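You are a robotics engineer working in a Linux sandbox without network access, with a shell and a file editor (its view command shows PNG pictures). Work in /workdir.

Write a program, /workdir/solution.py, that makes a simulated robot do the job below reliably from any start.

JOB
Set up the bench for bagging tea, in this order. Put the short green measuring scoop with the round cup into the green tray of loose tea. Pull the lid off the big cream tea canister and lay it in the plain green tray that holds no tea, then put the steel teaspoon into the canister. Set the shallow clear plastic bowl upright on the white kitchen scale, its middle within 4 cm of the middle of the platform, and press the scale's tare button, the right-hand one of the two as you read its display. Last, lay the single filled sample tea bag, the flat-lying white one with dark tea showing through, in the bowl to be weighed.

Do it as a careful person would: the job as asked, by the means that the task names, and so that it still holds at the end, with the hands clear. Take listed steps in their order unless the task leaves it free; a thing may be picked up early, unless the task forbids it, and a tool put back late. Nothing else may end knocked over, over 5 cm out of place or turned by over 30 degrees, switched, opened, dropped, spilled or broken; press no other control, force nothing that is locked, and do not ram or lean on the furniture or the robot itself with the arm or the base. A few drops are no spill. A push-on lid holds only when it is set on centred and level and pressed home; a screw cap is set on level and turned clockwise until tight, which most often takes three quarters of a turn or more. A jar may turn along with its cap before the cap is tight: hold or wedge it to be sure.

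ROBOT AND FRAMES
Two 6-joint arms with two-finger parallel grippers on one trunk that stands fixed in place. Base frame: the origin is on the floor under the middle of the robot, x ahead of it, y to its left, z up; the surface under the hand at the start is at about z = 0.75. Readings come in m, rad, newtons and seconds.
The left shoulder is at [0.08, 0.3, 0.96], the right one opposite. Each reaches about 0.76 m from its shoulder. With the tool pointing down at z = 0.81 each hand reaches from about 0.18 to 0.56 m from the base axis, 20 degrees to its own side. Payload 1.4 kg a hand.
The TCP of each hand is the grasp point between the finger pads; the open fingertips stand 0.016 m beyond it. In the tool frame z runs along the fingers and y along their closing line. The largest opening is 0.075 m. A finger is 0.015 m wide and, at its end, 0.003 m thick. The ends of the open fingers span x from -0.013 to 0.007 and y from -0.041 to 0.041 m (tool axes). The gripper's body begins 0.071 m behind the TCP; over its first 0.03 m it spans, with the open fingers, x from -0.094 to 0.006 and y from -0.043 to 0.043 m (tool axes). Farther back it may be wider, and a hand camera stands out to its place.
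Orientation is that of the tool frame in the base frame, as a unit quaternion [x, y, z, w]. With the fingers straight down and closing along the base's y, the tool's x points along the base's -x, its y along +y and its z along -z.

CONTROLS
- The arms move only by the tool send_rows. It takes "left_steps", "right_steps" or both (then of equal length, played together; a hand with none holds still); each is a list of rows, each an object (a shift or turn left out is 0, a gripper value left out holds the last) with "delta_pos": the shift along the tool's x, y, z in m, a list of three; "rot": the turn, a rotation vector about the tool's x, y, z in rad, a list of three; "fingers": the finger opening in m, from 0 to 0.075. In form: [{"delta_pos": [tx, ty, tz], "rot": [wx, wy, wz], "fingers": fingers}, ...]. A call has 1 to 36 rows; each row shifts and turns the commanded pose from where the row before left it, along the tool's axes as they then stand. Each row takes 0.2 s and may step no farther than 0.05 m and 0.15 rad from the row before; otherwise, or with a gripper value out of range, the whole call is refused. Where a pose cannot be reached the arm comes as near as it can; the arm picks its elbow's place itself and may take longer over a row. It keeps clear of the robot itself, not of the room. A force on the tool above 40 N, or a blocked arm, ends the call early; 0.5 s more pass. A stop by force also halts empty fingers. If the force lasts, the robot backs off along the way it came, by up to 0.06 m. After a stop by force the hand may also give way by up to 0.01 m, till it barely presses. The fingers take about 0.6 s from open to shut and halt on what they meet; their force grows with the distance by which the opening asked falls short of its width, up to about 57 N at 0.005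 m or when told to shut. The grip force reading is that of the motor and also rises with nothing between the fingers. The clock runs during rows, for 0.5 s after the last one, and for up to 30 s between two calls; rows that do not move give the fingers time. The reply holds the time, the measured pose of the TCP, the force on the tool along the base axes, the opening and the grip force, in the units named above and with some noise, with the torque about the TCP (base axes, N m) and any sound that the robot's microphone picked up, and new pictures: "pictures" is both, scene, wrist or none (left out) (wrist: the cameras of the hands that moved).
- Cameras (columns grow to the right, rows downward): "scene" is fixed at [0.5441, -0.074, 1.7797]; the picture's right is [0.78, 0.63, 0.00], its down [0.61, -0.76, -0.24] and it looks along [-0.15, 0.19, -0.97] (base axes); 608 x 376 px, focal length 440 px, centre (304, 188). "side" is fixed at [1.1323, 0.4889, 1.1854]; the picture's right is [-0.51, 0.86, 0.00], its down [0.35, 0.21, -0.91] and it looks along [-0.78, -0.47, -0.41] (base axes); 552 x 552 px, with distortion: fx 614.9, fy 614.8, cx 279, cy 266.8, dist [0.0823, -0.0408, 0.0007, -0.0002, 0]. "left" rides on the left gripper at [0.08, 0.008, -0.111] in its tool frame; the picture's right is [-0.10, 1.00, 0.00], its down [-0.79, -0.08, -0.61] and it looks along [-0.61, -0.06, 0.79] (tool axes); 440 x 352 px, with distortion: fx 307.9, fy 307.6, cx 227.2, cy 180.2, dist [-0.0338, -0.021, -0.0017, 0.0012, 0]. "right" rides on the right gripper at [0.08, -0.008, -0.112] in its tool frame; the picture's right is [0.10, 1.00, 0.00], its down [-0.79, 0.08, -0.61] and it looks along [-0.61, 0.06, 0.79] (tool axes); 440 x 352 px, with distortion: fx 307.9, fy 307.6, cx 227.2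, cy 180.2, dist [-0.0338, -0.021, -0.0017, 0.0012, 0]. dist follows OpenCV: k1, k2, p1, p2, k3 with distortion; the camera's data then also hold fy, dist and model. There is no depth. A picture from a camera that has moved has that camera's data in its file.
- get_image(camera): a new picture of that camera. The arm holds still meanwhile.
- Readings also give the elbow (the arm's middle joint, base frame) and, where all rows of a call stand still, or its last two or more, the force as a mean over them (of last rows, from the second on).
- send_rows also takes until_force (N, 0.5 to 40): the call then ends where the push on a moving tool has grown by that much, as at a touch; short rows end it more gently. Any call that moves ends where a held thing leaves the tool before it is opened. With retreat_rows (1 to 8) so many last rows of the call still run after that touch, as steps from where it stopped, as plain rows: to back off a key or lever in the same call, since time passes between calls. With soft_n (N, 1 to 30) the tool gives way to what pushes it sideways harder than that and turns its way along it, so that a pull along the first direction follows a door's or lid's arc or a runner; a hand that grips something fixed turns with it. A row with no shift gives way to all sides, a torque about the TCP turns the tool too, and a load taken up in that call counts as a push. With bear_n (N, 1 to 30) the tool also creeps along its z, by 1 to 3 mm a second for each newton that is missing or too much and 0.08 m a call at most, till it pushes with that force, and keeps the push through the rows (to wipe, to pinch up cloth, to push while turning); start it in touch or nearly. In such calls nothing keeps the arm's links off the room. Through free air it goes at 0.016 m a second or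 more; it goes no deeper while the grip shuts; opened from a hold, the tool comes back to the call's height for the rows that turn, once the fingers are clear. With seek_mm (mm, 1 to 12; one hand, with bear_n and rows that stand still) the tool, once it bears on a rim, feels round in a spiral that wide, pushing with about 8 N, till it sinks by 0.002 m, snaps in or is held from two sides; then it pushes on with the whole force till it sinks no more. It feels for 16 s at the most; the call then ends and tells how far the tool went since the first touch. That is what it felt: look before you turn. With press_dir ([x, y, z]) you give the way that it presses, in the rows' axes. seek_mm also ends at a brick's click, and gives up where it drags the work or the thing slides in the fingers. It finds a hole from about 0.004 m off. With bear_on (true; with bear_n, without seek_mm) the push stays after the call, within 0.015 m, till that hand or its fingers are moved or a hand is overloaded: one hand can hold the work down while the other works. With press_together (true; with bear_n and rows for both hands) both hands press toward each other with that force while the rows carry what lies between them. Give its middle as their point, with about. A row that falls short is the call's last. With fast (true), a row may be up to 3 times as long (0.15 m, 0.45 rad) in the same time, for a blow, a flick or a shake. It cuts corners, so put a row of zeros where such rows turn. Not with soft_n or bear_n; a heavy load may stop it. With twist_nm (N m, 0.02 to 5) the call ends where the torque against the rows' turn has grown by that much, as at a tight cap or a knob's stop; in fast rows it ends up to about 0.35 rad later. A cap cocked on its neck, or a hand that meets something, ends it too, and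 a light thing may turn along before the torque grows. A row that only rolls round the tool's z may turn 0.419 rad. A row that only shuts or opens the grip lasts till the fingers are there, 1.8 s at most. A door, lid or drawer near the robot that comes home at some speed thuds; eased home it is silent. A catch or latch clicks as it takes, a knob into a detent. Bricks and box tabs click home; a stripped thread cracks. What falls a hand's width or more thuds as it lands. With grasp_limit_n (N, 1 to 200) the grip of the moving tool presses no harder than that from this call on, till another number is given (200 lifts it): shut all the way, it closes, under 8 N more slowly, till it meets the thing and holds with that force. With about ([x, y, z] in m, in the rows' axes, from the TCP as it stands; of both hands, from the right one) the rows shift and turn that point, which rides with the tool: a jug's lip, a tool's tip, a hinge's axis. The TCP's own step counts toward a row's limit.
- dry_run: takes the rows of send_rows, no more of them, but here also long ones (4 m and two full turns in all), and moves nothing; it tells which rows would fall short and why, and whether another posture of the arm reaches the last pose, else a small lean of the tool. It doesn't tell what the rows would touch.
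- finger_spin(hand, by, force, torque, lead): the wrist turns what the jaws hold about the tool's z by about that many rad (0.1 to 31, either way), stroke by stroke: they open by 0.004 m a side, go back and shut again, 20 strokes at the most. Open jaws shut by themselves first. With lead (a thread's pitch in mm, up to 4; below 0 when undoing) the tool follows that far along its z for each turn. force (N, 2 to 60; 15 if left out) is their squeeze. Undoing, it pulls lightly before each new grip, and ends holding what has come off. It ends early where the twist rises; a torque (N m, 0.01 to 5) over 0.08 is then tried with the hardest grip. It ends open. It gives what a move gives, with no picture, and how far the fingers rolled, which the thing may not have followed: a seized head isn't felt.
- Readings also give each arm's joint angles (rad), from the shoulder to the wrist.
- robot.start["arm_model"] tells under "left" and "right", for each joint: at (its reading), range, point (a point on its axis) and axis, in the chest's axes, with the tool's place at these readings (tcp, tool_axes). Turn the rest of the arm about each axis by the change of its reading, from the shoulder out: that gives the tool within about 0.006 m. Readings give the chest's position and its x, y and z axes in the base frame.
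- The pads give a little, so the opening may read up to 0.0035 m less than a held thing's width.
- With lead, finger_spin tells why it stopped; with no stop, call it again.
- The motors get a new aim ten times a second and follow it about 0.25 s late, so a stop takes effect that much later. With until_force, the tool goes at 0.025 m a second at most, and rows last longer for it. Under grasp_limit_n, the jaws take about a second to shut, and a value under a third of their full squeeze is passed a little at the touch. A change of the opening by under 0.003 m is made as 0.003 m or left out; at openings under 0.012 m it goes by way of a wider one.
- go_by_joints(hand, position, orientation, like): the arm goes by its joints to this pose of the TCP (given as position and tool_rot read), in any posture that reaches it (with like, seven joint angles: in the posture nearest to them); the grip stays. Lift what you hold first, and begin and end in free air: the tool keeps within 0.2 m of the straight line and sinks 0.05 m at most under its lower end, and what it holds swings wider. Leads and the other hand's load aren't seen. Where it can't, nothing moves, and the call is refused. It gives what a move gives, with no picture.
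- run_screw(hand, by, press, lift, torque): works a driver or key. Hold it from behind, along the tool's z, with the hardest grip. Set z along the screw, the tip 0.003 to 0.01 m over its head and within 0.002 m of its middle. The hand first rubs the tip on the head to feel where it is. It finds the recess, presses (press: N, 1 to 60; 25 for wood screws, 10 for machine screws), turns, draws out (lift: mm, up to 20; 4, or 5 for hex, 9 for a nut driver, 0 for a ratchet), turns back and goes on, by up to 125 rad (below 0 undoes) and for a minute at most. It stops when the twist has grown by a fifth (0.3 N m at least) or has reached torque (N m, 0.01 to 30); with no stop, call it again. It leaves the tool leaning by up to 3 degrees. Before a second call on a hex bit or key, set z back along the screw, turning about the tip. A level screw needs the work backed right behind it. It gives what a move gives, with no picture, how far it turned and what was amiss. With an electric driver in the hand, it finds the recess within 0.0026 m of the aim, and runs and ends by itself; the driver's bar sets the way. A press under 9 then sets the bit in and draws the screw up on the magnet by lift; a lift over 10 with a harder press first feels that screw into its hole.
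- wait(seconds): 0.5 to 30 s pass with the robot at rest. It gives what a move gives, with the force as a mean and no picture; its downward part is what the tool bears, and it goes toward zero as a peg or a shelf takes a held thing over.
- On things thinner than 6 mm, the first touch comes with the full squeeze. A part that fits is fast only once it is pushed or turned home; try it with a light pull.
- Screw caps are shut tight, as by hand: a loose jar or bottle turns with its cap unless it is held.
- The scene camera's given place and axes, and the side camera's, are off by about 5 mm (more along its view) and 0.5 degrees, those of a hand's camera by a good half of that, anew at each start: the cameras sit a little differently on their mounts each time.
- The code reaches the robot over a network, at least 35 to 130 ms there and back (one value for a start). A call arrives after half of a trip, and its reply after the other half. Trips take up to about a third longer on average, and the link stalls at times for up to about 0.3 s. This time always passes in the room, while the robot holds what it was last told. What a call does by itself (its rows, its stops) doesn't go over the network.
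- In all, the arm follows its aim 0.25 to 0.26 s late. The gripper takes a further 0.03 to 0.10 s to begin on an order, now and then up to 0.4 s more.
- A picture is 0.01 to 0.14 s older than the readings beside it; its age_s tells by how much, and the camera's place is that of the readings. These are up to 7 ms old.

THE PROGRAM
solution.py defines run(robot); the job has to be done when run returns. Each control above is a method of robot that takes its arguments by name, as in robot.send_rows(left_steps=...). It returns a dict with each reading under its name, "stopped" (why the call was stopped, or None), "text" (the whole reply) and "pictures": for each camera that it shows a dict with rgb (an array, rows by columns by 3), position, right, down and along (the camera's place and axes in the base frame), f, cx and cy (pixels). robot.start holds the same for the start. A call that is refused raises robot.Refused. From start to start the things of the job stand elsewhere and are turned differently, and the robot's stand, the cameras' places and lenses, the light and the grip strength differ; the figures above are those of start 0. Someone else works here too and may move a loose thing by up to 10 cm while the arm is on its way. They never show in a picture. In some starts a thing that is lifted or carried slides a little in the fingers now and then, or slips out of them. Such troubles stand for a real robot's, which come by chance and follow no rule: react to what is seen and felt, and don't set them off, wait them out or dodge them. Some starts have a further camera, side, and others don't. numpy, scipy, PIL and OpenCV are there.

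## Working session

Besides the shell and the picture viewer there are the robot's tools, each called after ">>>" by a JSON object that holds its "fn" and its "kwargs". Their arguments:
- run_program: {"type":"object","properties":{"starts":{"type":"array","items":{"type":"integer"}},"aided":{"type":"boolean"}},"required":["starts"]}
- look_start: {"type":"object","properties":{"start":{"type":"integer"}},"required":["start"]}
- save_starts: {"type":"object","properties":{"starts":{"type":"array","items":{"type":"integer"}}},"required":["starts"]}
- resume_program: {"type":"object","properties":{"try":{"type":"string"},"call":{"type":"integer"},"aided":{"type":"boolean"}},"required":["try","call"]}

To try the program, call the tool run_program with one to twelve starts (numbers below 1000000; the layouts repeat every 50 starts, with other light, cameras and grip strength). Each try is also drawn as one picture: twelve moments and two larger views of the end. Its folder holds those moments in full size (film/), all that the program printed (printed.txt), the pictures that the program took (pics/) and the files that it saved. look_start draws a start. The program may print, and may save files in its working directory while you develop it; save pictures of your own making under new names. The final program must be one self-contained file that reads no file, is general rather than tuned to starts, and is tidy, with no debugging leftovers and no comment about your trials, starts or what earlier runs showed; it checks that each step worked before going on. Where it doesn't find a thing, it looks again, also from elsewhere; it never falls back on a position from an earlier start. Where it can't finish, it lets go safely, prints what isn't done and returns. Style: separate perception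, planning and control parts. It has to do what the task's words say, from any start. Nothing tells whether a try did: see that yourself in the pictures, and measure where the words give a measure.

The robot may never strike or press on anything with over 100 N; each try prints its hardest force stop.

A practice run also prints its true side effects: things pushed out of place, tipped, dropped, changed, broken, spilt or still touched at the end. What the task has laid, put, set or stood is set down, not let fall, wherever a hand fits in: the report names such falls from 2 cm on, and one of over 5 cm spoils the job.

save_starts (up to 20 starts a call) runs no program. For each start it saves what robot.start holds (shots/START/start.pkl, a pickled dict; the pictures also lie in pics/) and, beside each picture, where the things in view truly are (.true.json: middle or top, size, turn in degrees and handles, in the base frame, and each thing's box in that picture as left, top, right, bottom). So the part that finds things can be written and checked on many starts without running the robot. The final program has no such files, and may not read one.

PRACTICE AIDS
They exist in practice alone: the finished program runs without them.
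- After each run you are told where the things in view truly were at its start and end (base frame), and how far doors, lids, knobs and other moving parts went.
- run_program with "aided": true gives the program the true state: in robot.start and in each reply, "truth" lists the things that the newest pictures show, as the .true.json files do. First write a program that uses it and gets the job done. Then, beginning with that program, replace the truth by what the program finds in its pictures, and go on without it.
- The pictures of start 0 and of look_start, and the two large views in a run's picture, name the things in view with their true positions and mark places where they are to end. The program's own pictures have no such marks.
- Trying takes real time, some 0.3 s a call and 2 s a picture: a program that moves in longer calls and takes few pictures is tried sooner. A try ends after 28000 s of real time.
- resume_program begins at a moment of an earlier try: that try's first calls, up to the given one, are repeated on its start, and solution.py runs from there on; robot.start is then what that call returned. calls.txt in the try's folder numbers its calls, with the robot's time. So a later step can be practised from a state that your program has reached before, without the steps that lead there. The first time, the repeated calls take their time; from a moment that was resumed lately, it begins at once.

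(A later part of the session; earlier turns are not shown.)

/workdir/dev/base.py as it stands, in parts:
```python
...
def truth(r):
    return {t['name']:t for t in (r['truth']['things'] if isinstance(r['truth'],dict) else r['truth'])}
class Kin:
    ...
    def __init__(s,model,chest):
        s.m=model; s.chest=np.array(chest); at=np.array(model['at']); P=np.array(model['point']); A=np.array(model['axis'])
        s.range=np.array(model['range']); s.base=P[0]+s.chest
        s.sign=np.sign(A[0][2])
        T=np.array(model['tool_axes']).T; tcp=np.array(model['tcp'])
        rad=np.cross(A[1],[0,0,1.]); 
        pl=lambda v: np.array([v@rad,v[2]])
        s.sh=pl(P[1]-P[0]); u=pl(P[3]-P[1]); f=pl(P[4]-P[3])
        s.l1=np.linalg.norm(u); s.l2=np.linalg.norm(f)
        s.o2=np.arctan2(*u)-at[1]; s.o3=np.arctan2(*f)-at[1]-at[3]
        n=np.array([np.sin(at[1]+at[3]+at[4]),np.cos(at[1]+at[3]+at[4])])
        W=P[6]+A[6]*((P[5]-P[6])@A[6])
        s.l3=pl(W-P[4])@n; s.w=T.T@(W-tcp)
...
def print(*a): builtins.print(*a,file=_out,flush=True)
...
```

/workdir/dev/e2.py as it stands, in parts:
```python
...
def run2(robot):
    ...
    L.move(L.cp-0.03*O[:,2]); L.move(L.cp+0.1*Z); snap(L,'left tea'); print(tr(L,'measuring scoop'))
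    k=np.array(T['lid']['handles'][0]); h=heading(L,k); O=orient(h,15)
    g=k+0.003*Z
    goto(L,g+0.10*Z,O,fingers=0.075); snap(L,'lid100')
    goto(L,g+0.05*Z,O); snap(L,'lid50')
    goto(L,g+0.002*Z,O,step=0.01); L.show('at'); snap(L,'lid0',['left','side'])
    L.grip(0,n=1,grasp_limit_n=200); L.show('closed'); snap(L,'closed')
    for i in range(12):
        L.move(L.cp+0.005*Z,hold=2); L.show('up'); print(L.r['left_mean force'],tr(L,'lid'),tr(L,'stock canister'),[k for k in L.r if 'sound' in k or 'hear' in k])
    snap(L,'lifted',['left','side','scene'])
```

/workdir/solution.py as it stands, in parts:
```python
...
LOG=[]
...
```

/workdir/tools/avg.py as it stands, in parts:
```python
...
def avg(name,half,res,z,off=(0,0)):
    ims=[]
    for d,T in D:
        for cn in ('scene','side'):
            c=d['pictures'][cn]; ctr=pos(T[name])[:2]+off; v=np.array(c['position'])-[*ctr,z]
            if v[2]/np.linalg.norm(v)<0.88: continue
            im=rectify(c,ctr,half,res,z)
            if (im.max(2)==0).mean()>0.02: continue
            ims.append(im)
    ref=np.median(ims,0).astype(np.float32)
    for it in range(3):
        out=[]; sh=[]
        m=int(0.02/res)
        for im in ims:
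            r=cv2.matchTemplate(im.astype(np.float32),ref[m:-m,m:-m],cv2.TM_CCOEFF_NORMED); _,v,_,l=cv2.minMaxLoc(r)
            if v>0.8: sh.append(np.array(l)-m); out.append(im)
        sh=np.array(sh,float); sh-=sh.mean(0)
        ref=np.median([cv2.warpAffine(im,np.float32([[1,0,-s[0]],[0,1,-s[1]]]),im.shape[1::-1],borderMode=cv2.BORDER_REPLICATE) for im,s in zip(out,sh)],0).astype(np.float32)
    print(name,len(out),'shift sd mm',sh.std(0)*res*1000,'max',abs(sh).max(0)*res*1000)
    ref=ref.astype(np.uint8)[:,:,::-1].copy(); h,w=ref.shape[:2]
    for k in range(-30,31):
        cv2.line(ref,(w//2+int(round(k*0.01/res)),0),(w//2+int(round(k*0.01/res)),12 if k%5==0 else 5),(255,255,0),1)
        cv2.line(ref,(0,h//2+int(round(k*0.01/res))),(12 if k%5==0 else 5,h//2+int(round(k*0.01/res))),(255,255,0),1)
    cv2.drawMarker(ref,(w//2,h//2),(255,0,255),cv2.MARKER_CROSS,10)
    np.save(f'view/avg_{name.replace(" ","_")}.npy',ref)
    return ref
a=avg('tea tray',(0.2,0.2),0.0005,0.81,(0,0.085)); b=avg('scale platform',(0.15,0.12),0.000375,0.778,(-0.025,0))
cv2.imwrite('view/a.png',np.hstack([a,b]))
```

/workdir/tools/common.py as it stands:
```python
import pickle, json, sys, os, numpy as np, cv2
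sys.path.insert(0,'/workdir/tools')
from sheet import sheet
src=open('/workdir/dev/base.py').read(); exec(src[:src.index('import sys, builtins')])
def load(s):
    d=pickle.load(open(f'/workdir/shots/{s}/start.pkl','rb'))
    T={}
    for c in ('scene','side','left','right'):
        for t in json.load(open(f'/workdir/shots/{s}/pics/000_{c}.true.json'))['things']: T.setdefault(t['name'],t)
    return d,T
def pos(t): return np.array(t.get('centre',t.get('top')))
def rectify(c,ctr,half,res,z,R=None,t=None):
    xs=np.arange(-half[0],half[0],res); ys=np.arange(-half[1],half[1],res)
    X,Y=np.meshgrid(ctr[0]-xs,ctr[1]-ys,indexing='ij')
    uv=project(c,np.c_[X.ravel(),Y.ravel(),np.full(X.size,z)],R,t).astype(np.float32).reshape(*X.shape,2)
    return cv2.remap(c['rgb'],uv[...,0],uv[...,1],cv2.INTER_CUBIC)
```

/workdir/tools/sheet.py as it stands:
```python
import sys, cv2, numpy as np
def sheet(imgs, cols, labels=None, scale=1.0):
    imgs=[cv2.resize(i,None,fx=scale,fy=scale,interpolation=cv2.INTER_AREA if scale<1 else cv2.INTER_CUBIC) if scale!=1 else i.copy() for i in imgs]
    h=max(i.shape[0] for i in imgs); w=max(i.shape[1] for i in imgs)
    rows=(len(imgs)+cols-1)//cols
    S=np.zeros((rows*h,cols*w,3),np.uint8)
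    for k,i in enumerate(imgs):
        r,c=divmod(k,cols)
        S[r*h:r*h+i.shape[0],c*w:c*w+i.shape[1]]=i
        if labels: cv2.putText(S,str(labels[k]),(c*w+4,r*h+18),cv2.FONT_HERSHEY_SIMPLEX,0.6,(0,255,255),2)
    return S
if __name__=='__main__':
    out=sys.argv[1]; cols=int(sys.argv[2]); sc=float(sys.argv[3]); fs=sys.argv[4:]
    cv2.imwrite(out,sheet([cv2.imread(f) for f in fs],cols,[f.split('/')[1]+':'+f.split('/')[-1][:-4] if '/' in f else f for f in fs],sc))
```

View /workdir/view/a.png

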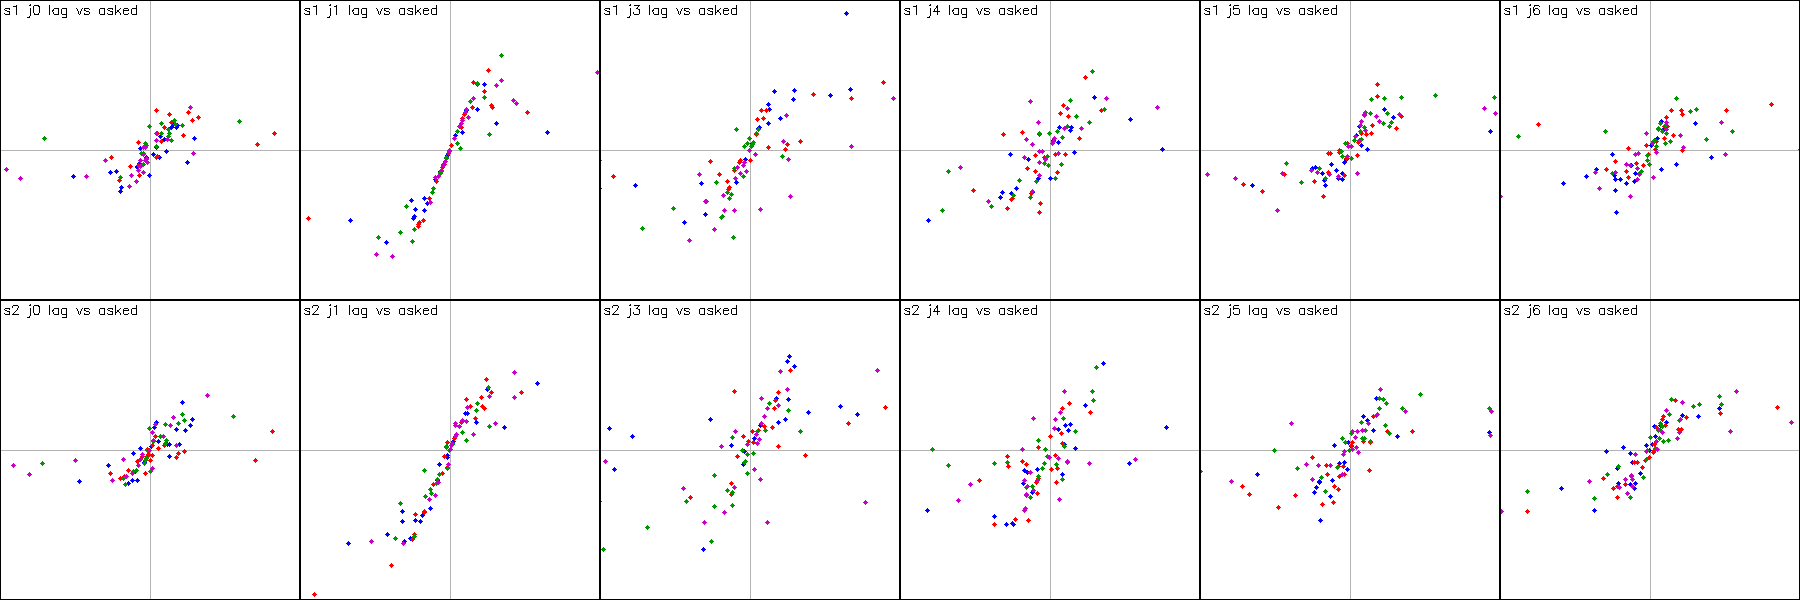

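```bash
mkdir -p /workdir/src; cd /workdir; cat > src/10_head.py <<'E'
"""Sets up the bench for bagging tea: scoop, lid, teaspoon, bowl, tare button, sample bag.

Parts: measures and geometry, perception, planning, control, and the steps of the job.
All lengths are in metres and all places in the robot's base frame.
"""
import itertools
from dataclasses import dataclass, field

import cv2
import numpy as np
from scipy import ndimage
from scipy.spatial.transform import Rotation

# =====================================================================================
# Measures and geometry
# =====================================================================================

TABLE_Z = 0.75
TRAY_HALF = np.array([0.1440, 0.0765])     # half length and half width over the flange
TRAY_FLANGE = 0.012
TRAY_HEIGHT = 0.060
TRAY_FLOOR = 0.004
TEA_DEPTH = 0.022                          # loose tea, in the tray and in the canister
SCOOP_RADIUS = 0.0252
SCOOP_HEIGHT = 0.025
SCOOP_HANDLE = 0.049                       # from the cup's middle to the handle's end
CAN_RADIUS = 0.058
CAN_HEIGHT = 0.100
LID_RADIUS = 0.061
LID_SEAT = 0.086                           # the lid's lower edge above the canister's foot
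KNOB_HEIGHT = 0.037                        # the knob's middle above the lid's lower edge
KNOB_RADIUS = 0.011
SPOON_LENGTH = 0.140
BOWL_RADIUS = 0.0795
BOWL_HEIGHT = 0.038
PLATFORM_RADIUS = 0.052
PLATFORM_HEIGHT = 0.032
TARE_BUTTON = np.array([-0.090, -0.0105, 0.024])   # scale's frame: x away from the reader
BAG_HALF = np.array([0.050, 0.036])

OPEN = 0.075
FINGER_TIP = 0.016                         # the fingertips beyond the TCP
UP = np.array([0.0, 0.0, 1.0])
TOOL_DOWN = np.diag([-1.0, 1.0, -1.0])


def rotation(vector):
    return Rotation.from_rotvec(vector).as_matrix()


def rotation_vector(matrix):
    return Rotation.from_matrix(matrix).as_rotvec()


def turn(axis, angle):
    """Rotation about the axis 'x', 'y' or 'z'; an array of angles gives an array of them."""
    return rotation(np.multiply.outer(angle, np.eye(3)['xyz'.index(axis)]))


def direction(angle):
    """Level unit vector(s) at this angle from the base's x."""
    return np.stack([np.cos(angle), np.sin(angle), np.zeros_like(angle, dtype=float)], -1)


def bearing(vector):
    return np.arctan2(vector[..., 1], vector[..., 0])


def wrap(angle):
    return (angle + np.pi) % (2 * np.pi) - np.pi


def level_distance(a, b):
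    return float(np.linalg.norm((np.asarray(a) - b)[:2]))


def tool_axes(heading, pitch, roll=0.0, lean=0.0):
    """Tool pointing down, pitched toward the heading, rolled, then leant about its closing line."""
    return turn('z', heading) @ turn('y', -pitch) @ TOOL_DOWN @ turn('z', roll) @ turn('y', lean)


def ring(radius, z=0.0, count=48, middle=(0.0, 0.0)):
    return direction(np.arange(count) * 2 * np.pi / count) * radius + [middle[0], middle[1], z]


def grid(*values):
    """All combinations of the values, one flat array for each."""
    return [a.ravel() for a in np.meshgrid(*values, indexing='ij')]


def apply(axes, vector):
    """Turns vector(s) by rotation(s)."""
    return np.einsum('...ij,...j->...i', axes, vector)


@dataclass
class Thing:
    """Where a thing stands: the origin of its shape (on its foot) and its turn about z."""
    kind: str
    place: np.ndarray
    yaw: float = 0.0

    def point(self, local):
        return self.place + np.asarray(local) @ turn('z', self.yaw).T

    def local(self, point):
        return (np.asarray(point) - self.place) @ turn('z', self.yaw)
E
cat > src/30_kin.py <<'E'


# =====================================================================================
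# Planning
# =====================================================================================

class Kinematics:
    """Closed-form kinematics of one arm: a turning shoulder, three pitch joints and a wrist."""

    MOVING = [0, 1, 3, 4, 5, 6]

    def __init__(self, model, chest):
        at, points, axes = (np.array(model[key]) for key in ('at', 'point', 'axis'))
        self.limits = np.array(model['range'])[self.MOVING]
        self.base = points[0] + chest
        self.sense = np.sign(axes[0][2])
        plane = np.array([np.cross(axes[1], UP), UP])
        upper, fore = plane @ (points[3] - points[1]), plane @ (points[4] - points[3])
        wrist = points[6] + axes[6] * ((points[5] - points[6]) @ axes[6])
        self.shoulder = plane @ (points[1] - points[0])
        self.links = np.linalg.norm([upper, fore, plane @ (wrist - points[4])], axis=1)
        self.zeros = np.array([np.arctan2(*upper) - at[1], np.arctan2(*fore) - at[1] - at[3], 0.0])
        self.wrist = np.array(model['tool_axes']) @ (wrist - model['tcp'])

    def heading(self, point):
        return bearing(point - self.base)

    def chain(self, joints):
        """Elbow, wrist pitch joint and wrist centre, and the axes of the last pitch link."""
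        heading = self.sense * joints[..., 0]
        out = direction(heading)
        angles = np.cumsum(joints[..., 1:4], -1) + self.zeros
        points = [self.base + out * self.shoulder[0] + UP * self.shoulder[1]]
        for i, length in enumerate(self.links):
            angle = angles[..., i, None]
            points.append(points[-1] + length * (out * np.sin(angle) + UP * np.cos(angle)))
        return *points[1:], turn('z', heading) @ turn('y', angles[..., 2])

    def forward(self, joints):
        *_, centre, link = self.chain(joints)
        axes = link @ turn('x', self.sense * (joints[..., 4] - np.pi / 2)) @ turn('z', self.sense * joints[..., 5])
        return centre - apply(axes, self.wrist), axes

    def inverse(self, place, axes):
        """Joint angles, and how much room (about in rad; below 0: out of reach) they leave."""
        centre = place + apply(axes, self.wrist) - self.base
        heading = bearing(centre)
        local = turn('z', -heading) @ axes
        x, z = local[..., 0], local[..., 2]
        pitch = np.arctan2(z[..., 0], z[..., 2]) % (2 * np.pi)
        x_unrolled = turn('y', pitch)[..., 0]
        roll = np.arctan2((x * np.cross(z, x_unrolled)).sum(-1), (x * x_unrolled).sum(-1))
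        upper, fore, last = self.links
        out = np.hypot(centre[..., 0], centre[..., 1]) - self.shoulder[0] - last * np.sin(pitch)
        up = centre[..., 2] - self.shoulder[1] - last * np.cos(pitch)
        span, line = np.hypot(out, up), np.arctan2(out, up)
        first = line - np.arccos(np.clip((upper ** 2 + span ** 2 - fore ** 2) / (2 * upper * span), -1, 1))
        second = line + np.arccos(np.clip((fore ** 2 + span ** 2 - upper ** 2) / (2 * fore * span), -1, 1))
        first, second = first - self.zeros[0], second - self.zeros[1]
        joints = np.stack([self.sense * heading, first, second - first, pitch - second,
                           np.pi / 2 - self.sense * np.arcsin(np.clip(z[..., 1], -1, 1)), self.sense * roll], -1)
        room = np.minimum(joints - self.limits[:, 0], self.limits[:, 1] - joints).min(-1)
        return joints, np.minimum(room, 10 * (upper + fore - span))

    def room(self, place, axes):
        return self.inverse(place, axes)[1]


def hand_spheres(opening):
    """Spheres (x, y, z, radius in the tool frame) round the hand, all but its fingertips."""
    spheres = [(0.086, 0.0, -0.118, 0.022), (0.05, 0.0, -0.122, 0.008), (0.02, 0.0, -0.125, 0.008),
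               (-0.044, 0.0, -0.115, 0.032), (-0.044, 0.0, -0.165, 0.032)]
    spheres += [(x, y, -0.083, 0.012) for x in (-0.084, -0.044, -0.004) for y in (-0.033, 0.0, 0.033)]
    finger = [(0.004, -0.02, 0.004), (0.002, -0.04, 0.007), (0.0, -0.06, 0.011), (-0.030, -0.012, 0.003),
              (-0.042, -0.031, 0.005), (-0.052, -0.048, 0.007), (-0.07, -0.062, 0.008), (-0.086, -0.066, 0.009)]
    spheres += [(x, side * (opening / 2 + r), z, r) for x, z, r in finger for side in (-1, 1)]
    return np.array(spheres)


def solid_distance(outside, height, points):
    """Distance to an upright solid of this top height, from the level distance to its outline."""
    above = points[..., 2] - height
    return np.hypot(np.maximum(outside, 0), np.maximum(above, 0)) + np.minimum(np.maximum(outside, above), 0)


def box_outline_distance(local, half):
    beyond = np.abs(local[..., :2]) - half
    return np.linalg.norm(np.maximum(beyond, 0), axis=-1) + np.minimum(beyond.max(-1), 0)


def thing_distance(thing, points):
    """Distance from points to a simple solid round the thing."""
    local = thing.local(points)
    radial = np.hypot(local[..., 0], local[..., 1])
    if thing.kind in ('tea tray', 'plain tray'):
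        wall = np.abs(box_outline_distance(local, TRAY_HALF) + 0.007) - 0.007
        return solid_distance(wall, TRAY_HEIGHT, local)
    if thing.kind == 'open canister':
        return solid_distance(np.abs(radial - CAN_RADIUS + 0.002) - 0.002, CAN_HEIGHT, local)
    if thing.kind == 'basket':
        return solid_distance(box_outline_distance(local, BASKET_HALF), 0.075, local)
    if thing.kind == 'scale':
        return solid_distance(np.hypot((local[..., 0] + 0.024) * 0.8, local[..., 1]) - 0.07, PLATFORM_HEIGHT, local)
    radius, height = {'canister': (LID_RADIUS, 0.11), 'lid': (LID_RADIUS, 0.025), 'bowl': (BOWL_RADIUS, BOWL_HEIGHT),
                      'scoop': (SCOOP_RADIUS, SCOOP_HEIGHT), 'bag': (0.05, 0.016), 'spoon': (0.01, 0.01)}[thing.kind]
    return solid_distance(radial - radius, height, local)

BASKET_HALF = np.array([0.156, 0.068])


def clearance(kinematics, place, axes, opening, obstacles):
    """The least gap between the hand, wrist or forearm and the table or the obstacles."""
    joints, _ = kinematics.inverse(place, axes)
    elbow, pitch_joint, centre, link = kinematics.chain(joints)
    spheres = hand_spheres(opening)
    hand = place[..., None, :] + spheres[:, :3] @ np.swapaxes(axes, -1, -2)
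    arm = np.stack([centre + 0.065 * link[..., 0], pitch_joint, 0.7 * pitch_joint + 0.3 * elbow], -2)
    points = np.concatenate([hand, arm], -2)
    gaps = [points[..., 2] - TABLE_Z] + [thing_distance(thing, points) for thing in obstacles]
    return (np.min(gaps, 0) - np.r_[spheres[:, 3], 0.04, 0.045, 0.035]).min(-1)
E
cat > tools/lib.py <<'E'
import pickle, json, sys, os, glob, time, numpy as np, cv2
sys.path.insert(0,'/workdir/tools')
from sheet import sheet
np.set_printoptions(precision=3,suppress=True,linewidth=200)
for _f in sorted(glob.glob('/workdir/src/*.py')): exec(compile(open(_f).read(),_f,'exec'))
def load(s):
    d=pickle.load(open(f'/workdir/shots/{s}/start.pkl','rb'))
    T={}
    for c in ('scene','side','left','right'):
        for t in json.load(open(f'/workdir/shots/{s}/pics/000_{c}.true.json'))['things']: T.setdefault(t['name'],t)
    return d,T
exec(open('/workdir/dev/truth.py').read())
E
cat > dev/truth.py <<'E'
def true_things(T):
    """the truth list as Things"""
    if isinstance(T,list): T={t['name']:t for t in T}
    out={}
    def foot(n,z=None):
        t=T[n]; c=np.array(t.get('centre',t.get('top')),float); c[2]=t['foot_top_z'][0] if z is None else z; return c
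    Y=lambda n,o=0: wrap(np.radians(T[n]['yaw']+o))
    if 'tea tray' in T:
        out['tea tray']=Thing('tea tray',foot('tea tray'),Y('tea tray',90))
    if 'spare tray' in T: out['plain tray']=Thing('plain tray',foot('spare tray',0.75),Y('spare tray',90))
    if 'measuring scoop' in T:
        y=Y('measuring scoop'); out['scoop']=Thing('scoop',foot('measuring scoop')-0.0118*direction(y),y)
    if 'stock canister' in T: out['canister']=Thing('canister',foot('stock canister'))
    if 'lid' in T: out['lid']=Thing('lid',foot('lid'))
    if 'teaspoon' in T: out['spoon']=Thing('spoon',foot('teaspoon'),Y('teaspoon'))
    if 'weighing bowl' in T: out['bowl']=Thing('bowl',foot('weighing bowl'))
    if 'scale platform' in T:
        p=foot('scale platform',0.75); y=np.radians(-15)
        if 'tare button' in T: y=bearing(p-T['tare button']['centre'])-np.arctan2(0.0105,0.09)
        out['scale']=Thing('scale',p,y)
    if 'sample tea bag' in T: out['bag']=Thing('bag',foot('sample tea bag',0.75),Y('sample tea bag',90))
    if 'pink basket' in T: out['basket']=Thing('basket',foot('pink basket'),Y('pink basket',90))
    elif 'tea tray' in T: out['basket']=Thing('basket',foot('tea tray')+[-0.055,-0.332,0],np.radians(-1))
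    return out
E
cat > tools/t_spoon.py <<'E'
from lib import *
R=np.radians
d,T=load(0)
for side in ('left','right'):
    k=Kinematics(d['arm_model'][side],np.array(d['chest position']))
    q=np.array(d[side+'_joint angles'])[k.MOVING]; print(k.forward(q)[0],d[side+'_position'])
    q=q+np.random.uniform(-.6,.6,(5,6)); print(abs(k.inverse(*k.forward(q))[0]-q).max())
for s in range(40):
    d,T=load(s); W=true_things(T); sp=W['spoon']; can=Thing('open canister',W['canister'].place)
    obs=[v for n,v in W.items() if n not in('spoon','canister','lid','scoop')]+[can]
    res=[]
    for side in ('left','right'):
        k=Kinematics(d['arm_model'][side],np.array(d['chest position']))
        for opt,pitches in (('B',range(-20,46,10)),('A',range(-20,46,10))):
            best=None
            for pit in pitches:
                ax=tool_axes(sp.yaw+(0 if opt=='B' else np.pi),R(pit))
                tip=sp.point([-0.042,0,0.002]); g=tip-ax@[0,0,FINGER_TIP]
                room=min(k.room(g,ax),k.room(g+0.08*UP,ax)); cl=clearance(k,g,ax,0.03,obs)
                if room<0.12 or cl<0.006: continue
                inc,az,spin=grid(R([25,35,42]),R(np.arange(0,360,20)),R(np.arange(0,360,15)))
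                S=turn('z',az)@turn('y',np.pi/2-inc)@turn('x',spin)
                Q=S@turn('z',-sp.yaw)
                end=can.point([0,0,TEA_DEPTH])+direction(az)*(0.04*np.tan(inc))[:,None]
                g2=end+apply(Q,g-sp.point([0.07,0,0.005])); ax2=Q@ax
                r2=np.minimum(k.room(g2,ax2),k.room(g2+0.11*UP,ax2)); ok=r2>0.12
                if not ok.any(): continue
                c2=clearance(k,g2[ok],ax2[ok],0.03,obs); r2=r2[ok]
                sc=np.minimum(np.minimum(r2,room),0.3)+10*np.minimum(c2,0.02)+10*min(cl,0.015)-0.3*abs(inc[ok]-R(30))-0.02*np.linalg.norm(rotation_vector(Q[ok]),axis=1)
                i=sc.argmax()
                if best is None or sc[i]>best[0]: best=(round(sc[i],2),f'{side[0]}{opt} p{pit} room {room:.2f}/{r2[i]:.2f} cl {cl*1000:.0f}/{c2[i]*1000:.0f} inc {np.degrees(inc[ok][i]):.0f}')
            if best: res.append(best)
    res.sort(reverse=True)
    print(s,T['teaspoon']['yaw'],W['tea tray'].place[:2],' | '.join(f'{a} {b}' for a,b in res[:2]))
E
python3 tools/t_spoon.py
```

```text
[0.307 0.3   0.885] [0.307, 0.3002, 0.8848]
8.881784197001252e-16
[ 0.397 -0.298  0.885] [0.3968, -0.2973, 0.8846]
6.661338147750939e-16
0 89.0 [0.652 0.12 ] 0.6 lA p20 room 0.42/0.33 cl 27/22 inc 35 | 0.37 rB p20 room 0.86/0.31 cl 25/1 inc 42
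1 74.0 [0.702 0.12 ] 0.44 lA p30 room 0.26/0.24 cl 15/10 inc 35 | 0.29 rB p40 room 0.91/0.24 cl 14/1 inc 42
2 0.0 [0.702 0.07 ] 0.6 lB p30 room 0.47/0.31 cl 27/22 inc 35 | 0.39 rB p40 room 0.78/0.27 cl 23/2 inc 35
3 0.0 [0.602 0.07 ] 0.6 lB p30 room 0.78/0.31 cl 27/22 inc 35 | 0.5 rB p40 room 0.49/0.31 cl 23/13 inc 25
4 0.0 [0.652 0.02 ] 0.6 lB p40 room 0.50/0.49 cl 23/26 inc 35 | 0.55 rB p40 room 0.47/0.28 cl 23/18 inc 25
5 63.0 [0.702 0.02 ] 0.48 rB p40 room 0.78/0.36 cl 21/9 inc 35
6 83.0 [0.652 0.07 ] 0.48 rB p40 room 0.73/0.23 cl 15/18 inc 25 | 0.48 lA p30 room 0.40/0.43 cl 15/11 inc 42
7 0.0 [0.652 0.07 ] 0.6 lB p30 room 0.71/0.33 cl 27/22 inc 35 | 0.44 rB p30 room 0.77/0.22 cl 27/12 inc 25
8 -94.0 [0.652 0.07 ] 0.6 rA p10 room 0.68/0.36 cl 20/31 inc 35 | 0.6 lB p30 room 0.76/0.45 cl 15/31 inc 35
9 -104.0 [0.652 0.07 ] 0.6 rA p20 room 0.88/0.78 cl 30/22 inc 35 | 0.6 lB p30 room 0.52/0.44 cl 15/31 inc 35
10 0.0 [0.652 0.07 ] 0.6 lB p30 room 0.71/0.32 cl 27/22 inc 35 | 0.45 rB p40 room 0.62/0.27 cl 23/9 inc 35
11 62.0 [0.602 0.07 ] 0.57 lA p20 room 0.28/0.28 cl 30/22 inc 35 | 0.49 rB p40 room 0.32/0.28 cl 20/13 inc 25
12 0.0 [0.702 0.07 ] 0.6 lB p30 room 0.47/0.31 cl 27/22 inc 35 | 0.4 rB p40 room 0.78/0.29 cl 23/2 inc 35
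13 94.0 [0.702 0.07 ] 0.11 rB p10 room 0.57/0.17 cl 8/-5 inc 42
14 81.0 [0.652 0.07 ] 0.48 lA p30 room 0.30/0.47 cl 15/11 inc 42 | 0.42 rB p30 room 0.79/0.31 cl 15/5 inc 35
15 -113.0 [0.652 0.02 ] 0.6 rA p20 room 0.95/0.81 cl 24/22 inc 35 | 0.52 lB p30 room 0.24/0.25 cl 13/40 inc 35
16 82.0 [0.602 0.07 ] 0.49 lA p20 room 0.18/0.23 cl 21/22 inc 35 | 0.41 rB p30 room 0.60/0.29 cl 12/7 inc 25
17 102.0 [0.652 0.12 ] 0.47 lA p30 room 0.60/0.28 cl 16/11 inc 42 | 0.2 rB p10 room 0.63/0.25 cl 10/-6 inc 42
18 -118.0 [0.602 0.02 ] 0.6 rA p20 room 0.80/0.77 cl 30/22 inc 35 | 0.6 lB p30 room 0.36/0.37 cl 15/31 inc 35
19 0.0 [0.702 0.02 ] 0.6 lB p40 room 0.31/0.42 cl 23/26 inc 35 | 0.46 rB p40 room 0.64/0.27 cl 23/9 inc 35
20 -103.0 [0.702 0.02 ] 0.6 rA p20 room 0.81/0.88 cl 30/22 inc 35
21 0.0 [0.702 0.12 ] 0.6 lB p40 room 1.00/0.30 cl 23/26 inc 35 | 0.31 rB p40 room 0.94/0.27 cl 23/1 inc 42
22 0.0 [0.602 0.02 ] 0.6 lB p30 room 0.46/0.45 cl 27/22 inc 35 | 0.57 rB p40 room 0.32/0.37 cl 23/17 inc 35
23 0.0 [0.702 0.02 ] 0.6 lB p40 room 0.31/0.45 cl 23/26 inc 35 | 0.5 rB p30 room 0.82/0.27 cl 27/13 inc 35
24 -87.0 [0.652 0.07 ] 0.6 rA p10 room 0.69/0.47 cl 24/28 inc 35 | 0.6 lB p30 room 0.90/0.44 cl 15/31 inc 35
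25 85.0 [0.652 0.12 ] 0.48 lA p30 room 0.47/0.33 cl 15/11 inc 42 | 0.26 rB p20 room 0.83/0.27 cl 6/1 inc 42
26 -97.0 [0.652 0.02 ] 0.6 rA p10 room 0.71/0.90 cl 21/31 inc 35 | 0.6 lB p30 room 0.34/0.35 cl 15/31 inc 35
27 0.0 [0.652 0.07 ] 0.6 lB p30 room 0.71/0.36 cl 27/22 inc 35 | 0.5 rB p40 room 0.62/0.22 cl 23/18 inc 25
28 -81.0 [0.652 0.07 ] 0.6 rA p10 room 0.68/0.52 cl 18/28 inc 35 | 0.6 lB p20 room 0.73/0.47 cl 22/23 inc 35
29 100.0 [0.652 0.07 ] 0.34 lA p30 room 0.18/0.20 cl 11/10 inc 35 | 0.27 rA p30 room 0.12/0.28 cl 11/10 inc 35
30 0.0 [0.602 0.12 ] 0.6 lB p40 room 0.92/0.36 cl 23/26 inc 35 | 0.42 rB p40 room 0.68/0.20 cl 23/13 inc 25
31 102.0 [0.652 0.12 ] 0.54 lA p20 room 0.26/0.35 cl 13/22 inc 35 | 0.46 rA p10 room 0.22/0.39 cl 9/22 inc 25
32 0.0 [0.652 0.02 ] 0.6 lB p40 room 0.50/0.48 cl 23/26 inc 35 | 0.56 rB p40 room 0.47/0.28 cl 23/18 inc 25
33 -85.0 [0.602 0.02 ] 0.6 rA p20 room 0.83/0.72 cl 16/20 inc 35 | 0.6 lB p30 room 0.73/0.34 cl 15/31 inc 35
34 0.0 [0.652 0.07 ] 0.6 lB p30 room 0.71/0.34 cl 27/22 inc 35 | 0.47 rB p40 room 0.62/0.29 cl 23/9 inc 35
35 0.0 [0.702 0.12 ] 0.59 lB p40 room 1.00/0.30 cl 23/26 inc 35 | 0.31 rB p40 room 0.94/0.26 cl 23/1 inc 42
36 83.0 [0.602 0.02 ] 0.52 rB p30 room 0.71/0.26 cl 12/22 inc 35 | 0.49 rA p0 room 0.24/0.37 cl 11/23 inc 35
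37 0.0 [0.652 0.12 ] 0.6 lB p40 room 0.96/0.36 cl 23/26 inc 35 | 0.42 rB p40 room 0.80/0.30 cl 23/2 inc 35
38 -101.0 [0.602 0.02 ] 0.6 rA p20 room 0.76/0.75 cl 30/22 inc 35 | 0.6 lB p30 room 0.75/0.33 cl 15/31 inc 35
39 0.0 [0.652 0.07 ] 0.6 lB p30 room 0.71/0.33 cl 27/22 inc 35 | 0.44 rB p40 room 0.62/0.29 cl 23/8 inc 25
```

```bash
cd /workdir; python3 - <<'E'
import sys; sys.path.insert(0,'tools')
from common import *
ims=[]
for s in range(40):
    d,T=load(s); c=d['pictures']['scene']; ctr=pos(T['tea tray'])[:2]+[-0.1,-0.1]
    im=rectify(c,ctr,(0.6,0.9),0.0015,0.75).astype(np.float32); im[im.max(2)==0]=np.nan; ims.append(im[...,::-1].astype(np.float16))
A=np.zeros(ims[0].shape,np.uint8)
for r in range(0,A.shape[0],100): A[r:r+100]=np.nan_to_num(np.nanmedian(np.array([i[r:r+100] for i in ims],np.float32),0))
h,w=A.shape[:2]
for k in range(-9,10):
    y=-0.1+k*0.1; cv2.putText(A,f'{y:.1f}',(int(w/2-k*0.1/0.0015)-12,25),0,0.45,(0,255,255)); cv2.line(A,(int(w/2-k*0.1/0.0015),0),(int(w/2-k*0.1/0.0015),10),(0,255,255))
    cv2.putText(A,f'{y:.1f}',(12,int(h/2-k*0.1/0.0015)+4),0,0.45,(0,255,255)); cv2.line(A,(0,int(h/2-k*0.1/0.0015)),(10,int(h/2-k*0.1/0.0015)),(0,255,255))
cv2.imwrite('view/a.png',A)
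E
```

```text
<stdin>:8: RuntimeWarning: All-NaN slice encountered
```

View /workdir/view/a.png

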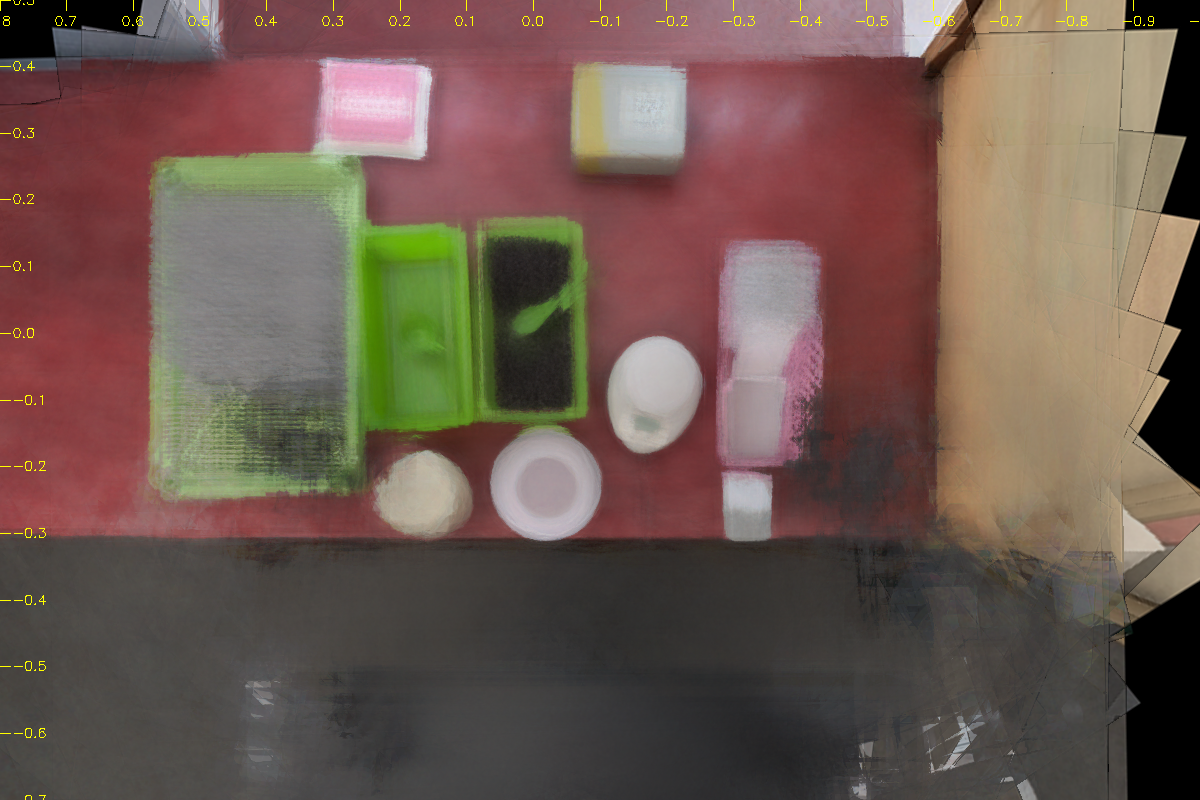

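```bash
cd /workdir; cat > src/40_control.py <<'E'


# =====================================================================================
# Control
# =====================================================================================

class Interrupted(Exception):
    """A step went otherwise than planned and has to be begun afresh."""


class Arm:
    """Moves one arm. It keeps the pose last commanded, since the soft joints trail it."""

    MAX_ROWS = 36
    MAX_LEAD = 0.025      # how far the command may run ahead of the hand while it settles

    def __init__(self, robot, side):
        self.robot, self.side = robot, side
        self.kinematics = Kinematics(robot.start['arm_model'][side], np.array(robot.start['chest position']))
        self.read(robot.start)
        self.aim_place, self.aim_axes = self.place, self.axes

    def read(self, reply):
        self.reply = reply
        self.place = np.array(reply[f'{self.side}_position'])
        self.axes = Rotation.from_quat(reply[f'{self.side}_tool_rot']).as_matrix()
        self.opening = reply[f'{self.side}_opening']
        self.force = np.array(reply.get(f'{self.side}_mean force', reply[f'{self.side}_contact_force']))

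    def send(self, rows, **options):
        for first in range(0, len(rows), self.MAX_ROWS):
            self.read(self.robot.send_rows(**{f'{self.side}_steps': rows[first:first + self.MAX_ROWS]}, **options))
            if self.reply['stopped']:
                self.aim_place, self.aim_axes = self.place, self.axes
                raise Interrupted(f'the {self.side} arm was stopped: {self.reply["stopped"]}')

    def follow(self, places, axes, fingers=None, rest=0):
        """Commands these poses, one row each."""
        rows = []
        for next_place, next_axes in zip(places, axes):
            rows.append({'delta_pos': (self.aim_axes.T @ (next_place - self.aim_place)).tolist(),
                         'rot': rotation_vector(self.aim_axes.T @ next_axes).tolist()})
            self.aim_place, self.aim_axes = next_place, next_axes
        if fingers is not None:
            rows[0]['fingers'] = fingers
        self.send(rows + [{'delta_pos': [0.0, 0.0, 0.0]}] * rest)

    def line(self, place, axes=None, pace=0.025, **options):
        """Commands a straight move to this pose."""
        swing = np.zeros(3) if axes is None else rotation_vector(axes @ self.aim_axes.T)
        shift = place - self.aim_place
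        count = int(np.ceil(max(np.linalg.norm(shift) / pace, np.linalg.norm(swing) / 0.1, 1)))
        share = np.linspace(0, 1, count + 1)[1:, None]
        self.follow(self.aim_place + share * shift, rotation(share * swing) @ self.aim_axes, **options)

    def shift(self, vector, **options):
        self.line(self.aim_place + vector, **options)

    def reach(self, place, axes, tolerance=0.0015, tries=4, **options):
        """Moves straight until the hand itself, and not just the command, is at this pose."""
        for attempt in range(tries):
            miss, twist = place - self.place, rotation_vector(axes @ self.axes.T)
            if attempt and np.linalg.norm(miss) < tolerance and np.linalg.norm(twist) < 0.02:
                break
            lead = self.aim_place + miss - place
            lead *= min(1.0, self.MAX_LEAD / max(np.linalg.norm(lead), 1e-9))
            self.line(place + lead, rotation(twist) @ self.aim_axes if attempt else axes, **options)

    def grip(self, opening, force=200):
        self.send([{'fingers': opening}], grasp_limit_n=force)
        return self.opening
E
cat > dev/harness.py <<'E'

import builtins, pickle
np.set_printoptions(precision=4,suppress=True,linewidth=200)
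_out=open('out.txt','w'); LOG=[]
def dprint(*a): builtins.print(*a,file=_out,flush=True)
def snap(a,tag,cams=None):
    for cam in cams or [a.side]:
        r=a.robot.get_image(camera=cam)
        LOG.append(dict(tag=tag,cam=cam,side=a.side,pic=r['pictures'][cam],p=a.place.copy(),R=a.axes.copy(),opening=a.opening,q=a.reply[a.side+'_joint angles'],truth=r.get('truth')))
def save(): pickle.dump(LOG,open('log.pkl','wb'))
E
cat > dev/e5.py <<'E'
def run(robot):
    try: run2(robot)
    finally: save()
def arc(a,p,O,**kw):
    k=a.kinematics; q0=k.inverse(a.aim_place,a.aim_axes)[0]; q1=k.inverse(p,O)[0]
    P,A=k.forward(q0+np.linspace(0,1,50)[:,None]*(q1-q0))
    n=int(max(np.linalg.norm(np.diff(P,axis=0),axis=1).max()*49/0.04,np.linalg.norm(rotation_vector(A[1:]@np.swapaxes(A[:-1],1,2)),axis=1).max()*49/0.13))+1
    a.follow(*k.forward(q0+np.linspace(0,1,n+1)[1:,None]*(q1-q0)),**kw)
def run2(robot):
    R=np.radians; L=Arm(robot,'left'); Rt=Arm(robot,'right')
    L.shift(0.1*UP); Rt.shift(0.1*UP)
    snap(L,'calib'); snap(Rt,'calib')
    parkL=(np.array([0.22,0.50,1.0]),tool_axes(R(50),R(5))); parkR=(np.array([0.24,-0.34,1.0]),tool_axes(R(-10),R(5)))
    arc(L,*parkL); arc(Rt,*parkR); snap(L,'parked',['scene'])
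    W=true_things(LOG[-1]['truth']+robot.start['truth'])
    def visit(a,g,O,hs,tag):
        dprint(tag,a.kinematics.room(g,O))
        for i,h in enumerate(hs):
            if i==0:
                if a.aim_place[2]<0.96: a.shift(UP*(0.96-a.aim_place[2]))
                arc(a,np.r_[g[:2],max(0.96,g[2]+h)],O)
            a.reach(g+h*UP,O,tries=2); snap(a,f'{tag}{int(h*1000)}')
    def pitch_for(a,p,f,lo):
        for pi in range(lo,60,2):
            if min(a.kinematics.room(p,f(R(pi))),a.kinematics.room(p+0.15*UP,f(R(pi))))>0.2: return f(R(pi))
    s=W['scoop']; h=L.kinematics.heading(s.place); tip=s.place+0.014*UP-0.022*direction(h)
    O=pitch_for(L,tip,lambda p:tool_axes(h,p,R(-90),R(-12)),20); visit(L,tip-0.014*O[:,2],O,[0.10,0.05],'scoop')
    O=pitch_for(L,tip,lambda p:tool_axes(h,p,R(-90),R(-30)),20); visit(L,tip-0.014*O[:,2]+[0.01,0.04,0],O,[0.13],'scoopT')
    k=W['canister'].place+0.125*UP; O=tool_axes(L.kinematics.heading(k),R(30)); visit(L,k,O,[0.08,0.035],'lid')
    t=W['plain tray'].place+0.05*UP; O=pitch_for(L,t,lambda p:tool_axes(R(10),p),20); visit(L,t-[0.04,0,0],O,[0.16],'tray')
    sp=W['spoon']; a=L if abs(sp.yaw)<0.3 else Rt
    O=tool_axes(sp.yaw+(np.pi if sp.yaw<-0.3 else 0),R(15 if sp.yaw<-0.3 else 30)); g=sp.point([-0.042,0,0.002])-O@[0,0,FINGER_TIP]
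    if a is Rt: L.shift(0.05*UP); arc(L,*parkL)
    visit(a,g,O,[0.10,0.04],'spoon')
    if a is L: L.shift(0.15*UP); arc(L,*parkL)
    b=W['bowl']; h=Rt.kinematics.heading(b.place); tip=b.place+0.022*UP-0.07*direction(h)
    O=pitch_for(Rt,tip,lambda p:tool_axes(h,p,R(-90),R(-10)),22); visit(Rt,tip-0.014*O[:,2],O,[0.11,0.055],'bowl')
    t=W['scale'].point(TARE_BUTTON); O=tool_axes(R(5),R(26)); visit(Rt,t-0.016*O[:,2],O,[0.11,0.05,0.02],'scale')
    t=W['bag'].point([-0.015,0,0.002]); O=tool_axes(0,R(15)); visit(Rt,t-0.016*O[:,2],O,[0.10,0.05,0.025],'bag')
    Rt.shift(0.1*UP)
E
cat src/*.py dev/truth.py dev/harness.py dev/e5.py > solution.py
```

```text
(no output)
```

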